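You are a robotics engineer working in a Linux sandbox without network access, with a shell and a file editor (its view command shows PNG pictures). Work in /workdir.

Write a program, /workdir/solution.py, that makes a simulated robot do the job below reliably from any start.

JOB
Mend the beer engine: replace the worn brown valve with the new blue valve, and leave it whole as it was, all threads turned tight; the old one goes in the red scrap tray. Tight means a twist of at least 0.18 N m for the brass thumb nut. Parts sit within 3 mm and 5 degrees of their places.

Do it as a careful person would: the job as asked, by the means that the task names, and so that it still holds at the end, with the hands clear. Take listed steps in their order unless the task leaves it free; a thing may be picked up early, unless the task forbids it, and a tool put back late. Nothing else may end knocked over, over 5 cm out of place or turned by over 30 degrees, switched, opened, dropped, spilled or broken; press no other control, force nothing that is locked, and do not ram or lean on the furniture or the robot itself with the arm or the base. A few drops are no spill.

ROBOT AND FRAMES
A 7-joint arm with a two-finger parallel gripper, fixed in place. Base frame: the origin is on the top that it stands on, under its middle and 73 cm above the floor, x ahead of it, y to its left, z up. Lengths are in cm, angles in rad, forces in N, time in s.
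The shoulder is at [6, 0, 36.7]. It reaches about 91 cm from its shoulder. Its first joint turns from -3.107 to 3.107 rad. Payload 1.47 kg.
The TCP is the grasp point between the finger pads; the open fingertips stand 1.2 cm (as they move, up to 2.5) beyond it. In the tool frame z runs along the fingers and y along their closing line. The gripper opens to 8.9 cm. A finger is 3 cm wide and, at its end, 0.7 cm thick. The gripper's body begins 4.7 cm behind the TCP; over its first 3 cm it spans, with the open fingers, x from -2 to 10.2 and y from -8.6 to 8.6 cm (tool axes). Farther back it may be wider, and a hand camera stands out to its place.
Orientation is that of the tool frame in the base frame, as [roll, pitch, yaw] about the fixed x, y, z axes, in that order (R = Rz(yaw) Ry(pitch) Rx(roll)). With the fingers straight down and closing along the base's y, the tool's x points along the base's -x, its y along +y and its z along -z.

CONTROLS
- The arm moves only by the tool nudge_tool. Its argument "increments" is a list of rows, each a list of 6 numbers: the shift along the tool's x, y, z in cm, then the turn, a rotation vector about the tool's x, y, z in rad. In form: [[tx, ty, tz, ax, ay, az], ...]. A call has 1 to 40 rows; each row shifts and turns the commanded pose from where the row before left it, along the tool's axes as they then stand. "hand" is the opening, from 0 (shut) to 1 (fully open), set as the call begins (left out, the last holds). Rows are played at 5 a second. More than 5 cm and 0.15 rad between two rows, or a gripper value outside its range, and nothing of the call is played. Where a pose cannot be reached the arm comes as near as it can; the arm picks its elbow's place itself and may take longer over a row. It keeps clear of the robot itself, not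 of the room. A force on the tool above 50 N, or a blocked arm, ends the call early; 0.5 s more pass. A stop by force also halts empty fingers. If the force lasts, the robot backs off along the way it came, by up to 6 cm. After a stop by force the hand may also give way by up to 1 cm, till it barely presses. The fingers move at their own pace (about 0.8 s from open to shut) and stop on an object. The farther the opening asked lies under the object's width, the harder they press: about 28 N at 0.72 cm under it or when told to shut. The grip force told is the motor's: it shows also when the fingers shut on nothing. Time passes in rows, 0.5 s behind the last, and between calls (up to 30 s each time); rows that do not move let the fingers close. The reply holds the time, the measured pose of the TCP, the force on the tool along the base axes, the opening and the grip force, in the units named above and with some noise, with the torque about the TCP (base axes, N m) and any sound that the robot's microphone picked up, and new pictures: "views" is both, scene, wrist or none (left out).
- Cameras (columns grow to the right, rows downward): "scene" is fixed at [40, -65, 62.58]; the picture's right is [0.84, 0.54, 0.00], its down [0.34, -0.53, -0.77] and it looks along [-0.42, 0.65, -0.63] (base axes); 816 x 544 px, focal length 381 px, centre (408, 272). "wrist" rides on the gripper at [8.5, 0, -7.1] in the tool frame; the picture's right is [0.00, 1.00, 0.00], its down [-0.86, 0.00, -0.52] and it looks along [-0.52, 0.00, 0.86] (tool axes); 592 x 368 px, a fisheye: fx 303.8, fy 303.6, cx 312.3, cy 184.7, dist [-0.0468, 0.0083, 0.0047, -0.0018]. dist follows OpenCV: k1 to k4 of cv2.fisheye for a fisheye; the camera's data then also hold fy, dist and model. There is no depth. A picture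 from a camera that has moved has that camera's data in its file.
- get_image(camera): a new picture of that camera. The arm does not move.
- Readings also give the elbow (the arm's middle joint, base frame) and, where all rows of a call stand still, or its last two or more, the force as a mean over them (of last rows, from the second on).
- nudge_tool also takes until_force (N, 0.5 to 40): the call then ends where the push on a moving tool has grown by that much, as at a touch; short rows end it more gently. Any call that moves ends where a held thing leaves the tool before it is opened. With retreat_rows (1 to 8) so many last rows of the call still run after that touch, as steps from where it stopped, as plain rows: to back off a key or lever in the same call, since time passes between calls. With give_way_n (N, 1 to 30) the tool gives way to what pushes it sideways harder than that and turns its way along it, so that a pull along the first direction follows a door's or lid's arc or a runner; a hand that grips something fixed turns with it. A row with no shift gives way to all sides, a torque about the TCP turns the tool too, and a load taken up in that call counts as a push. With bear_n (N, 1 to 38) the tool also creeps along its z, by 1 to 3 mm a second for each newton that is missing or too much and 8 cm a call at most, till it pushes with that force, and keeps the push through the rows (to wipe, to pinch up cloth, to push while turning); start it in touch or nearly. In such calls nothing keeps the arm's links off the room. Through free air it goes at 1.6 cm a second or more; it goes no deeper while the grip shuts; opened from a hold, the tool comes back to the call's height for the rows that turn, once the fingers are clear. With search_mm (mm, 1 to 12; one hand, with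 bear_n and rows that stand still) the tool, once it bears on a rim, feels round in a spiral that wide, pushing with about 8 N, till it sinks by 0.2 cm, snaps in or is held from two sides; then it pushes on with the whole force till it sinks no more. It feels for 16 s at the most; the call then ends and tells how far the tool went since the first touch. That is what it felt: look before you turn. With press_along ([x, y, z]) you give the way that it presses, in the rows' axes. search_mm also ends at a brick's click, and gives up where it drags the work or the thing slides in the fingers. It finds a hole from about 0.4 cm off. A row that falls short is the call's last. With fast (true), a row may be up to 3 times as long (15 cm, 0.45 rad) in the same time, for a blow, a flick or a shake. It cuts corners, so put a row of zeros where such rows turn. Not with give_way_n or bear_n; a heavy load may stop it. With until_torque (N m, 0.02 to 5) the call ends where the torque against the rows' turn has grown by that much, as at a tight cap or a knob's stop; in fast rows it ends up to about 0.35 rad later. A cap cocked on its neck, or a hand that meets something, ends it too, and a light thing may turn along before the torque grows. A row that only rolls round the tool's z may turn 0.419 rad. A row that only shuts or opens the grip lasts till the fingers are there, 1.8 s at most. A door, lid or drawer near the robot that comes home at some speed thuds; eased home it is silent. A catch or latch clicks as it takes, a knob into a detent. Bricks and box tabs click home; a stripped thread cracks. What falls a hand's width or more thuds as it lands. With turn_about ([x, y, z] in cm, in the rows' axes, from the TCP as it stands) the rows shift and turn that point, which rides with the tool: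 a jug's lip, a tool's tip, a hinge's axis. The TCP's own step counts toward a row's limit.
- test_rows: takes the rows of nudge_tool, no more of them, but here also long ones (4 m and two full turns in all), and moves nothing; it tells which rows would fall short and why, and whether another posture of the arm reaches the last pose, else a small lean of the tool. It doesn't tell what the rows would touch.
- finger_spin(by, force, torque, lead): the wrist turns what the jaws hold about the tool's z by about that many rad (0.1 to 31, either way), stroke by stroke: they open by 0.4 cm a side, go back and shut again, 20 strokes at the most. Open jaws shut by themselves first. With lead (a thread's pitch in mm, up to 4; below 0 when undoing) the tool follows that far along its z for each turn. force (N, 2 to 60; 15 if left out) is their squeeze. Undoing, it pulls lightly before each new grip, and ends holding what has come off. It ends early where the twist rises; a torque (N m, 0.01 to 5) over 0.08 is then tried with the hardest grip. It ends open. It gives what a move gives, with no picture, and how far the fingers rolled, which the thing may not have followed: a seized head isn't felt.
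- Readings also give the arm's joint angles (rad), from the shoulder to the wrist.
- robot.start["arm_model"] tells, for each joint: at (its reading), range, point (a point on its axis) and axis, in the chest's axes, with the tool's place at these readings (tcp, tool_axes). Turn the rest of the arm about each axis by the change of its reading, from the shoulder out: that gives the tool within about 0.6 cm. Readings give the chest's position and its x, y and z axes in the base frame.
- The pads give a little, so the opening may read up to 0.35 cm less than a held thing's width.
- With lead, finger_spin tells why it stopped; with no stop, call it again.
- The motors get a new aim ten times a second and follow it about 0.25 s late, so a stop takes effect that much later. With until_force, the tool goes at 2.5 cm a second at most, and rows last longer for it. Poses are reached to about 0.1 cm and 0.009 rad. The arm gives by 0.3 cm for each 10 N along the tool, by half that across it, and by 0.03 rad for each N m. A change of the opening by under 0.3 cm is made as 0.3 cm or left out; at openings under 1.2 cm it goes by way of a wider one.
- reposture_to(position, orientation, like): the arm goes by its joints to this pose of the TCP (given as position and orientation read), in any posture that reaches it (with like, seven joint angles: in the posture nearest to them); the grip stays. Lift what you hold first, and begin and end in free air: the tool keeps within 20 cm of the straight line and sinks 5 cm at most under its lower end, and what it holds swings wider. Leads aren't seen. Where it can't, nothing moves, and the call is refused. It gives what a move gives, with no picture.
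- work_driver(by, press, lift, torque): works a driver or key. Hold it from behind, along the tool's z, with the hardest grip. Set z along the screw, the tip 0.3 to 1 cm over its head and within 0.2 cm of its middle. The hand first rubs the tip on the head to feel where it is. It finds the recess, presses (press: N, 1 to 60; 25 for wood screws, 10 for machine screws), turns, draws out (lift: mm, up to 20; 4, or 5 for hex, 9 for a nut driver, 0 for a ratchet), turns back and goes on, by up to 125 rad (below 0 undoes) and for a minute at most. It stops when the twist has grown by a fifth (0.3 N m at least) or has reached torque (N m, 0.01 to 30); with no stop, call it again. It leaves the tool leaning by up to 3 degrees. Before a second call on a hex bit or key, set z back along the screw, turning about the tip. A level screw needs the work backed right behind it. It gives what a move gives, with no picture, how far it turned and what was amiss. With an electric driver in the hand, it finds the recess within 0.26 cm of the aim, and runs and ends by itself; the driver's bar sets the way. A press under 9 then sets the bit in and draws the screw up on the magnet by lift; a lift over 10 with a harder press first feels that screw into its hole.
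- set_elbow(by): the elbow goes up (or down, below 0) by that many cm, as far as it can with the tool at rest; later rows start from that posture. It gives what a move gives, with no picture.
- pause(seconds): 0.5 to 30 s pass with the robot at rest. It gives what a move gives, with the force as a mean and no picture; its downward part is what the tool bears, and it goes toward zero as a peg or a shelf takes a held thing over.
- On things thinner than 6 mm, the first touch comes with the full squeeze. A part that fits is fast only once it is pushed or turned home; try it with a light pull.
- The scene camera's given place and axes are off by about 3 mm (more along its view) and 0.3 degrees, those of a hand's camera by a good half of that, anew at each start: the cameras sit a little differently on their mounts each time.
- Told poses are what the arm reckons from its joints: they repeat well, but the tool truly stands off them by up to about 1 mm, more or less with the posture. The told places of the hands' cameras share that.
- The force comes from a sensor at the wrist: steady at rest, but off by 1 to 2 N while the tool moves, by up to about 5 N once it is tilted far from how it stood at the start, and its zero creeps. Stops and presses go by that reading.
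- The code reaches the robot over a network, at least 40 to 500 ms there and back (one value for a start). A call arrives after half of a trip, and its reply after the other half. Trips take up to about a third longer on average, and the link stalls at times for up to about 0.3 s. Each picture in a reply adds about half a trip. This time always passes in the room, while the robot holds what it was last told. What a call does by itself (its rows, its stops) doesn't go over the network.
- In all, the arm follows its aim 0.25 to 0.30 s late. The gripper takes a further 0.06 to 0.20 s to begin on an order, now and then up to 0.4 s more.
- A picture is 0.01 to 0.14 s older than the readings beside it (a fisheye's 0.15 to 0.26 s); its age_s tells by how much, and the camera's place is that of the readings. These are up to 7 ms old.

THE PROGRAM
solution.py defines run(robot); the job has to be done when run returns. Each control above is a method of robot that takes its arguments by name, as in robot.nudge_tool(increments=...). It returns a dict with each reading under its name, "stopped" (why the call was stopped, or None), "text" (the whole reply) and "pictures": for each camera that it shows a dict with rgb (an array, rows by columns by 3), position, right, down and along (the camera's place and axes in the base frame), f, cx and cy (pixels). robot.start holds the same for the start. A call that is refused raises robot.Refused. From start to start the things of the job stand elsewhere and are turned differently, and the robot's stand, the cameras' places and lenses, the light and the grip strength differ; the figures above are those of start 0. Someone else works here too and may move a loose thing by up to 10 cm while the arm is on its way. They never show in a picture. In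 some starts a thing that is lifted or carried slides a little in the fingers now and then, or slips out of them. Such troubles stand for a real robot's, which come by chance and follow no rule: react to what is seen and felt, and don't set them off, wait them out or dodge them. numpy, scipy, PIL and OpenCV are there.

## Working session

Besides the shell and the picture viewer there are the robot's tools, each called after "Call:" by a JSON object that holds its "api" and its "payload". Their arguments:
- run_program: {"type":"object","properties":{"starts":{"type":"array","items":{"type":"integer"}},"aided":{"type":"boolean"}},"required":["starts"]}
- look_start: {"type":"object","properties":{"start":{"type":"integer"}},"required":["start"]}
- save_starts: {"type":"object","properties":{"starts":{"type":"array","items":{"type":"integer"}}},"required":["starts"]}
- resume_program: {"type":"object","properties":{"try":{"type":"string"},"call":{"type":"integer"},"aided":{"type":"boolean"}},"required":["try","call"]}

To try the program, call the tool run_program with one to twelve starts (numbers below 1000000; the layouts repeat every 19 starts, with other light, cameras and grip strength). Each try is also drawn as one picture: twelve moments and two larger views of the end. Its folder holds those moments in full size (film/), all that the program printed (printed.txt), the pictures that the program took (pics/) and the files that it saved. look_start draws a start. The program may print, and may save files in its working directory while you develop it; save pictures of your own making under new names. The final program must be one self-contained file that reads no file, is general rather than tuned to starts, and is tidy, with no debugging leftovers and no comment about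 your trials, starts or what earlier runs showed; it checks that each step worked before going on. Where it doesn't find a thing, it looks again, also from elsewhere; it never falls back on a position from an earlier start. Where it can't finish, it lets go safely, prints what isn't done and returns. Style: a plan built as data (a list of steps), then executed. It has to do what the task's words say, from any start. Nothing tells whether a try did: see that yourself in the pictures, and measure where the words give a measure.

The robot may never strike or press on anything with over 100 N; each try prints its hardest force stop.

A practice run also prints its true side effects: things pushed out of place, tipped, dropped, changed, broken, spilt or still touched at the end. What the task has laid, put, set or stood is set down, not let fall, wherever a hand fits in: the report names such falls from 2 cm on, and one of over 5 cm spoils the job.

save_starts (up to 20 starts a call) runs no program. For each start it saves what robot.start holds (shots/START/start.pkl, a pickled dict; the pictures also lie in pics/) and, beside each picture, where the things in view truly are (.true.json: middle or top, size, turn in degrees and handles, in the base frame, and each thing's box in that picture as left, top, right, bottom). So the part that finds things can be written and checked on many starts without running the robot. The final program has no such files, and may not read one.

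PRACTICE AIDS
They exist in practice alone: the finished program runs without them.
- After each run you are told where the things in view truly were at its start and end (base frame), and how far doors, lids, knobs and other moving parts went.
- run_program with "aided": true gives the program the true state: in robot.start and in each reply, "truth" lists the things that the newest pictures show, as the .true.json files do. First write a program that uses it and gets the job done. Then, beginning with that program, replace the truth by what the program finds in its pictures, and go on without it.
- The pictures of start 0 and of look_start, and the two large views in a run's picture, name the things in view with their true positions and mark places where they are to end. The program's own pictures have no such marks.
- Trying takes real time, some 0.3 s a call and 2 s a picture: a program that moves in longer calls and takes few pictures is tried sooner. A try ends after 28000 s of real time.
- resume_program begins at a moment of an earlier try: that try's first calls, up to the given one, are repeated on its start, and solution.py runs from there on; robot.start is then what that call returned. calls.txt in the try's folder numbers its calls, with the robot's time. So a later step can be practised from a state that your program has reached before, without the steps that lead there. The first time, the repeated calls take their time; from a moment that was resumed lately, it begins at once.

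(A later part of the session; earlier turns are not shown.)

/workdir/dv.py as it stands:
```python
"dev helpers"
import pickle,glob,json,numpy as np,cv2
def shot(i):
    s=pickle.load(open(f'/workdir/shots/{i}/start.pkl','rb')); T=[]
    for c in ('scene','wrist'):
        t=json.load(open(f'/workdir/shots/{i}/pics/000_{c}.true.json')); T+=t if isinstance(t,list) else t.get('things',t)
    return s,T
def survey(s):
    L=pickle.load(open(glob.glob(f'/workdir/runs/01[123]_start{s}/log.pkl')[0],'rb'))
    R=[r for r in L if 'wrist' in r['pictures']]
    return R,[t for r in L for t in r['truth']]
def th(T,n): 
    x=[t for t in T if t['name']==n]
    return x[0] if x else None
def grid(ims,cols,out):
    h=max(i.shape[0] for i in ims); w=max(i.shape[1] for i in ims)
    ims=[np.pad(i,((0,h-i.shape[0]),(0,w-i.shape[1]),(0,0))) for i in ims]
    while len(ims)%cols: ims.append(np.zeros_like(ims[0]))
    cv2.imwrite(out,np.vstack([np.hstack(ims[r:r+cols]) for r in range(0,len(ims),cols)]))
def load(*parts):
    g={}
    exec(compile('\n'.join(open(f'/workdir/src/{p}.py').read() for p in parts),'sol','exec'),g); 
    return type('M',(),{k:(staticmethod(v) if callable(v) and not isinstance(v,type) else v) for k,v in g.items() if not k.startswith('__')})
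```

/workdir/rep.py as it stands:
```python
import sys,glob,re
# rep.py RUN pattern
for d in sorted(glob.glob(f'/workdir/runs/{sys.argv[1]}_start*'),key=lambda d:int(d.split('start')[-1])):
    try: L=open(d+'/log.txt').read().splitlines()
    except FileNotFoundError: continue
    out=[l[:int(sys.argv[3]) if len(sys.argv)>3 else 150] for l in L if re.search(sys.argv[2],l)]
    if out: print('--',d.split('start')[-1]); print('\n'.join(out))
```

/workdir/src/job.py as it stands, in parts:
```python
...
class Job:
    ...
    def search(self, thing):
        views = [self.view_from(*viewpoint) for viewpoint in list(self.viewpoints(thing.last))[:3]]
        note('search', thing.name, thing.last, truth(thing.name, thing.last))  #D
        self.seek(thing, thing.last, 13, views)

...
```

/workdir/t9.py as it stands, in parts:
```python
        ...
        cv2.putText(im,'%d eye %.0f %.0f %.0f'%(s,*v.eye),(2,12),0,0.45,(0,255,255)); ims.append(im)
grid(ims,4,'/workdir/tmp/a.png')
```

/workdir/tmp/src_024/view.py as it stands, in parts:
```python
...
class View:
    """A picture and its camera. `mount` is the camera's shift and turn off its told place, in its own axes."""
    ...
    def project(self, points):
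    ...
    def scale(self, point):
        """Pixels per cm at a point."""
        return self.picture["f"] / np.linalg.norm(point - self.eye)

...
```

```bash
cd /workdir && python3 - <<'E'
import glob,re
rows=[]
for d in sorted(glob.glob('runs/029_start*')):
    L=open(d+'/log.txt').read().splitlines(); last=None
    for l in L:
        if ' DROP ' in l:
            m=re.search(r'DROP (.*?) (\d+) (\d+) \[.*?\] (\[.*\])',l); last='%s/%s %s'%(m[2],m[3],m[4])
        if 'REAL' in l: last='REAL'
        if 'LANDED' in l:
            m=re.search(r'LANDED (near nut|far nut|top plate|piston|barrel|old valve|new valve) (.*)',l); rows.append((m[1].split()[-1],d[-2:],last,m[2]))
for r in sorted(rows): print(*r)
E
python3 rep.py 029 'TROUBLE|CRASH' 160; grep -E 'TEST|KEYS' runs/029_start20/log.txt | cut -c1-420 | head -12
```

```text
barrel 21 23/25 [14.29 -4.18 2.64] ([15.19 -3.59 4.00] 0 from last 1.1)
barrel 22 3/46 [0.17 2.61 6.38] ([0.95 10.11 2.80] 90 from last 7.5)
barrel 23 25/29 [11.81 9.92 1.94] ([12.39 9.83 4.00] 0 from last 0.6)
barrel 24 28/38 [19.54 -8.31 4.41] ([19.78 -7.25 4.00] 0 from last 1.1)
barrel 25 5/9 [-0.02 -0.03 10.87] ([0.05 0.04 6.20] 0 from last 0.1)
barrel 26 8/15 [-0.03 -7.04 4.27] ([-3.94 -10.39 2.80] 90 from last 5.1)
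barrel 27 5/14 [0.12 -4.42 6.33] ([-20.86 -48.34 -70.20] 90 from last 48.7)
barrel 28 3/9 [-0.10 -0.006 7.96] ([-0.003 0.05 6.20] 0 from last 0.1)
barrel 29 7/33 [0.44 -6.62 4.90] ([0.88 -9.59 3.50] 78 from last 3.0)
barrel 30 13/26 [4.84 -7.07 6.58] ([6.19 -9.30 5.40] 11 from last 2.6)
barrel 31 23/34 [8.67 6.54 4.10] ([35.20 2.38 2.80] 90 from last 26.9)
nut 20 6/38 [-1.46 4.59 14.56] ([-17.92 6.25 0.80] 180 from last 16.5)
nut 20 9/33 [11.23 -4.46 7.41] ([7.10 -9.47 0.80] 0 from last 6.5)
nut 21 20/33 [7.93 -9.22 3.33] ([7.41 -9.39 0.80] 0 from last 0.5)
nut 21 8/36 [-0.36 6.23 13.40] ([-6.02 9.00 1.40] 90 from last 6.3)
nut 22 21/35 [-14.89 8.33 1.93] ([-14.95 8.31 0.80] 0 from last 0.1)
nut 22 30/34 [13.59 9.24 2.03] ([13.45 9.31 0.80] 0 from last 0.2)
nut 23 20/32 [13.07 -8.58 1.98] ([12.29 -8.77 0.80] 0 from last 0.8)
nut 23 7/20 [-3.00 -4.20 15.15] ([-5.51 -11.58 0.80] 0 from last 7.8)
nut 24 20/33 [14.34 -6.28 2.05] ([13.98 -6.66 0.80] 0 from last 0.5)
nut 24 22/39 [14.54 5.14 2.09] ([15.26 2.84 1.40] 90 from last 2.4)
nut 25 23/25 [23.00 -10.66 1.97] ([4.65 -0.03 12.10] 0 from last 21.2)
nut 25 24/43 [8.48 -7.94 9.76] ([9.13 -34.40 -66.10] 54 from last 26.5)
nut 26 21/54 [13.14 -6.57 4.75] ([12.86 -5.19 1.40] 90 from last 1.4)
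nut 26 36/45 [15.45 0.99 4.82] ([15.36 1.21 0.80] 0 from last 0.2)
nut 27 14/32 [13.13 -7.33 4.81] ([12.36 -8.14 0.80] 0 from last 1.1)
nut 27 26/28 [8.76 -10.62 7.54] ([9.66 -10.82 0.80] 0 from last 0.9)
nut 28 27/33 [1.78 -10.35 7.48] ([-1.47 -13.88 0.80] 180 from last 4.8)
nut 28 31/36 [20.59 -10.48 2.08] ([20.80 -10.25 0.80] 0 from last 0.3)
nut 29 16/29 [-11.57 8.14 2.62] ([-12.34 7.30 0.80] 0 from last 1.1)
nut 29 5/14 [3.40 4.06 13.42] ([2.85 5.04 1.40] 0 from last 1.1)
nut 30 14/20 [-2.68 -8.70 7.77] ([-2.36 -8.96 0.80] 0 from last 0.4)
nut 30 20/27 [9.40 -10.42 2.02] ([9.16 -10.29 0.80] 0 from last 0.3)
nut 31 20/34 [7.59 9.47 3.51] ([7.26 9.44 1.00] 38 from last 0.3)
nut 31 36/39 [6.21 11.86 2.05] ([6.95 11.73 0.80] 0 from last 0.7)
piston 20 REAL ([-0.03 -0.06 8.70] 0 from last 0.1)
piston 21 14/23 [6.80 7.76 4.36] ([7.07 9.91 5.80] 0 from last 2.2)
piston 22 2/15 [0.018 1.73 12.14] ([2.15 13.91 1.20] 109 from last 12.4)
piston 23 9/15 [0.56 -7.59 8.13] ([1.10 -47.18 -71.30] 101 from last 39.6)
piston 24 7/28 [0.50 6.26 12.17] ([11.25 10.24 1.60] 101 from last 11.5)
piston 25 10/16 [6.44 -6.32 11.39] ([0.05 0.04 8.70] 0 from last 9.0)
piston 26 6/14 [0.09 -5.25 12.16] ([-5.66 -38.58 -71.30] 101 from last 33.8)
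piston 27 8/24 [-0.07 7.11 10.24] ([11.56 8.13 1.70] 101 from last 11.7)
piston 28 10/12 [-3.95 8.96 6.25] ([-0.003 0.05 8.70] 0 from last 9.7)
piston 29 5/15 [0.11 4.37 12.15] ([-1.58 72.59 -71.30] 101 from last 68.2)
piston 30 11/33 [2.95 -7.22 4.93] ([11.03 -30.65 -71.30] 101 from last 24.8)
piston 31 2/25 [-0.03 1.61 12.25] ([-0.20 2.00 -71.30] 101 from last 0.4)
plate 20 18/40 [13.72 -6.83 4.74] ([12.05 -6.37 3.30] 6 from last 1.7)
plate 21 3/23 [2.04 -1.70 16.40] ([-30.84 -9.59 -71.80] 0 from last 33.8)
plate 22 20/25 [14.65 1.86 2.56] ([14.85 1.91 1.70] 4 from last 0.2)
plate 23 8/31 [5.34 -4.84 16.35] ([-10.51 -8.58 2.10] 20 from last 16.3)
plate 24 10/14 [3.62 -8.23 11.04] ([3.78 -9.27 1.20] 0 from last 1.1)
plate 25 6/29 [0.48 -5.36 15.25] ([0.05 0.04 11.40] 0 from last 5.4)
plate 26 9/41 [5.79 -5.52 14.41] ([7.66 -8.49 1.60] 5 from last 3.5)
plate 27 24/27 [19.46 -9.24 3.40] ([19.85 -9.29 1.20] 0 from last 0.4)
plate 28 5/16 [2.98 -3.08 16.42] ([10.90 -9.84 1.30] 178 from last 10.4)
plate 29 8/24 [5.65 5.56 14.36] ([6.41 9.97 1.90] 14 from last 4.5)
plate 30 11/23 [6.97 -6.98 12.16] ([5.98 -7.40 1.70] 11 from last 1.1)
plate 31 3/25 [2.13 2.01 16.47] ([9.34 13.95 1.30] 176 from last 13.9)
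valve 21 12/38 [3.72 7.11 11.57] ([3.81 8.64 1.20] 0 from last 1.5)
valve 22 3/35 [-1.17 2.52 5.96] ([0.95 8.21 1.70] 98 from last 6.1)
valve 22 9/23 [-6.96 11.04 2.61] ([-6.85 9.81 1.20] 0 from last 1.2)
valve 23 24/31 [0.49 -6.42 5.95] ([-5.31 -4.48 1.80] 180 from last 6.1)
valve 23 24/47 [10.05 -8.15 3.68] ([2.69 -7.38 1.20] 90 from last 7.4)
valve 24 7/38 [0.14 -6.18 8.06] ([-4.13 -1.38 3.40] 0 from last 6.4)
valve 25 17/26 [5.85 -5.50 13.00] ([16.81 2.50 1.20] 0 from last 13.6)
valve 25 6/9 [-0.13 0.03 12.20] None
valve 26 14/31 [5.83 -6.68 7.95] ([-3.84 -1.69 3.40] 180 from last 10.9)
valve 27 18/31 [0.83 -10.78 2.04] ([0.19 -9.23 1.20] 0 from last 1.7)
valve 27 41/47 [23.50 -0.44 4.96] ([24.28 4.69 1.60] 0 from last 5.2)
valve 28 6/9 [-0.003 0.06 12.24] None
valve 29 14/37 [-1.89 10.34 1.96] ([-2.99 11.36 1.20] 90 from last 1.5)
valve 29 21/33 [-5.72 -9.68 5.30] ([-5.70 -10.06 1.20] 0 from last 0.4)
valve 30 15/29 [1.67 10.87 3.55] ([4.40 7.45 1.20] 90 from last 4.4)
valve 30 39/45 [22.97 6.57 4.85] ([25.34 4.79 1.60] 90 from last 3.0)
valve 31 28/44 [-14.42 8.38 2.04] ([-15.72 5.82 1.20] 90 from last 2.9)
valve 31 3/31 [-11.75 1.17 3.94] ([-14.16 -5.57 1.20] 90 from last 7.2)
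-- 20
244 420s TROUBLE piston the piston slipped out of the fingers
308 510s TROUBLE barrel the fingers cannot get round the barrel
325 537s TROUBLE old valve the fingers cannot get round the old valve
326 538s TROUBLE new valve there is no room to grip the new valve
-- 21
375 684s TROUBLE new valve there is no room to grip the new valve
-- 24
376 691s TROUBLE new valve there is no room to grip the new valve
-- 26
384 640s TROUBLE new valve there is no room to grip the new valve
-- 28
392 628s TROUBLE new valve there is no room to grip the new valve
328 540s KEYS (stopped text would fall short truth pictures)
328 540s TEST 28 0 would fall short: row 6, 7 (row 6: the arm would meet the robot's body; short by 0.0 cm and 0.349 rad; no clear posture reaches the last pose from here) would fall short: row 3, 4, 5, 6 (row 3: the arm would meet the robot's body; short by 0.0 cm and 0.611 rad; another posture of the arm reaches the last pose)
328 540s TEST 28 0.80 would fall short: row 7 (row 7: the arm would meet the robot's body; short by 6.0 cm and 0.0 rad; another posture of the arm reaches the last pose) would fall short: row 4, 5 (row 4: the arm would meet the robot's body; short by 6.9 cm and 0.0 rad; another posture of the arm reaches the last pose)
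328 540s TEST 28 1.57 would fall short: row 4, 5 (row 4: the arm would meet the robot's body; short by 5.7 cm and 0.0 rad; another posture of the arm reaches the last pose) would fall short: row 7 (row 7: the arm would meet the robot's body; short by 4.6 cm and 0.0 rad; no clear posture reaches the last pose from here; it does with the tool turned by [-0.367, 0.192, -0.314] rad about the base axes)
328 540s TEST 28 2.30 would fall short: row 4, 5 (row 4: the arm would meet the robot's body; short by 9.0 cm and 0.0 rad; another posture of the arm reaches the last pose) would fall short: row 6, 7 (row 6: the arm would meet the robot's body; short by 0.0 cm and 0.087 rad; no clear posture reaches the last pose from here; it does with the tool turned by [-0.401, -0.105, -0.314] rad about the base axes)
328 540s TEST 28 -1.57 would fall short: row 7 (row 7: the arm would meet the robot's body; short by 6.1 cm and 0.0 rad; another posture of the arm reaches the last pose) would fall short: row 4, 5 (row 4: the arm would meet the robot's body; short by 7.2 cm and 0.0 rad; another posture of the arm reaches the last pose)
328 540s TEST 36 0 would fall short: row 7 (row 7: the arm would meet the robot's body; short by 5.7 cm and 0.0 rad; no clear posture reaches the last pose from here; it does with the tool turned by [0.052, 0.105, 0.227] rad about the base axes) would fall short: row 4, 5 (row 4: joint 6 at its end (1 is at the shoulder); short by 16.7 cm and 0.0 rad; another posture of the arm reaches the last pose)
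328 540s TEST 36 0.80 every row is in reach would fall short: row 6, 7 (row 6: joint 1 at its end (1 is at the shoulder); short by 0.0 cm and 0.227 rad; another posture of the arm reaches the last pose)
328 540s TEST 36 1.57 every row is in reach every row is in reach
328 540s TEST 36 2.30 every row is in reach every row is in reach
328 540s TEST 36 -1.57 every row is in reach every row is in reach
328 540s TEST 44 0 would fall short: row 7 (row 7: the arm would meet the robot's body; short by 1.9 cm and 0.0 rad; another posture of the arm reaches the last pose) would fall short: row 4, 5 (row 4: the arm would meet the robot's body; short by 7.6 cm and 0.0 rad; another posture of the arm reaches the last pose)
```

```bash
cd /workdir && grep -E 'TEST' runs/029_start20/log.txt | sed -E 's/would fall short: //g; s/\(1 is at the shoulder\)//g; s/the arm would meet the robot.s body/BODY/g; s/another posture of the arm reaches the last pose/OTHER/g; s/; it does with.*?axes//' | cut -c10-260 | tail -15
cat > dd.py <<'E'
"drop dataset"
from dv import *
import zlib,os
os.chdir('/workdir/tmp')
M=load('head','dev','parts','view','fit','bench','arm','job')
np.set_printoptions(precision=2,suppress=True,linewidth=200)
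def pic(p):
    p=dict(p); p['rgb']=cv2.imdecode(np.frombuffer(p['rgb'],np.uint8),1); return p
def cases(run='029'):
    for d in sorted(glob.glob(f'/workdir/runs/{run}_start*')):
        if not os.path.exists(d+'/drops.pkl'): continue
        D=pickle.load(open(d+'/drops.pkl','rb')); S=pickle.loads(zlib.decompress(open(d+'/state_3.bin','rb').read()))
        for c in D['data']:
            c['start']=int(d.split('start')[-1]); c['mount']=D['mount']; c['state']=S; yield c
def views(c,k): return [M.View(pic(p),c['mount']) for p in c[k]]
def crop(v,p,half,size=150):
    u,w=v.project(np.array(p,float)); s=size/(2*half*v.scale(np.array(p,float)))
    A=np.array([[s,0,size/2-s*u],[0,s,size/2-s*w]])
    return cv2.warpAffine(v.picture['rgb'][...,::-1],A,(size,size),flags=cv2.INTER_CUBIC),A
E
python3 - <<'E'
from dd import *
ims=[]
for c in cases():
    t=c['truth']
    if t and ('valve' in c['name'] or 'nut' in c['name']) and t['tilt']>20 and c['near']:
        for v in views(c,'near'):
            im=crop(v,t['centre'],2.6)[0]; im=(255*(im/255)**0.7).astype(np.uint8); cv2.putText(im,'%d t%d'%(c['start'],t['tilt']),(2,12),0,0.45,(0,255,255)); ims.append(im)
grid(ims,9,'/workdir/tmp/a.png')
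E
```

```text
TEST 44 0 row 7 (row 7: BODY; short by 1.9 cm and 0.0 rad; OTHER) row 4, 5 (row 4: BODY; short by 7.6 cm and 0.0 rad; OTHER)
TEST 44 0.80 every row is in reach every row is in reach
TEST 44 1.57 every row is in reach every row is in reach
TEST 44 2.30 every row is in reach every row is in reach
TEST 44 -1.57 every row is in reach every row is in reach
TEST 52 0 every row is in reach every row is in reach
TEST 52 0.80 every row is in reach every row is in reach
TEST 52 1.57 every row is in reach every row is in reach
TEST 52 2.30 row 7 (row 7: the arm is stretched; short by 4.5 cm and 0.0 rad; no clear posture reaches the last pose from here) row 4, 5 (row 4: the arm is stretched; short by 5.3 cm and 0.0 rad; OTHER)
TEST 52 -1.57 every row is in reach every row is in reach
TEST 60 0 row 3, 4, 5, 6 (row 3: the arm is stretched; short by 0.0 cm and 0.175 rad; OTHER) row 6, 7 (row 6: the arm is stretched; short by 0.1 cm and 0.157 rad; no clear posture reaches the last pose from here)
TEST 60 0.80 row 4 (row 4: the arm is stretched; short by 3.2 cm and 0.0 rad; OTHER) row 7 (row 7: the arm is stretched; short by 1.2 cm and 0.0 rad; no clear posture reaches the last pose from here)
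TEST 60 1.57 every row is in reach every row is in reach
TEST 60 2.30 row 6, 7 (row 6: the arm is stretched; short by 0.0 cm and 0.419 rad; no clear posture reaches the last pose from here) row 3, 4, 5, 6 (row 3: the arm is stretched; short by 0.1 cm and 0.419 rad; OTHER)
TEST 60 -1.57 every row is in reach every row is in reach
```

View /workdir/tmp/a.png

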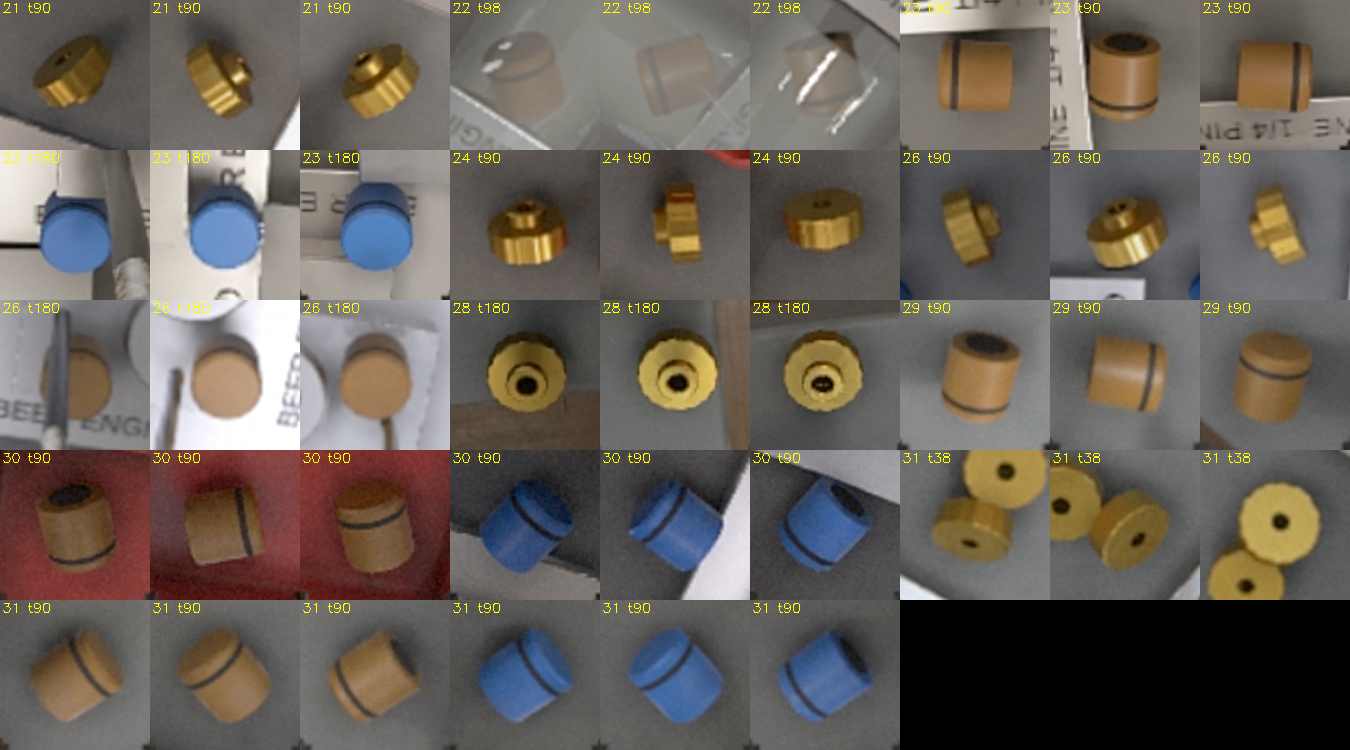

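```bash
cd /workdir && python3 - <<'E'
from dd import *
ims=[]
for c in cases():
    t=c['truth']
    if t and c['name'] in ('piston','barrel','top plate') and t['tilt']>4 and c['near']:
        for v in views(c,'near')[:2]:
            im=crop(v,t['centre'],9,200)[0]; im=(255*(im/255)**0.8).astype(np.uint8); cv2.putText(im,'%d t%d'%(c['start'],t['tilt']),(2,12),0,0.45,(0,255,255)); ims.append(im)
grid(ims,8,'/workdir/tmp/a.png')
E
```

```text
(no output)
```

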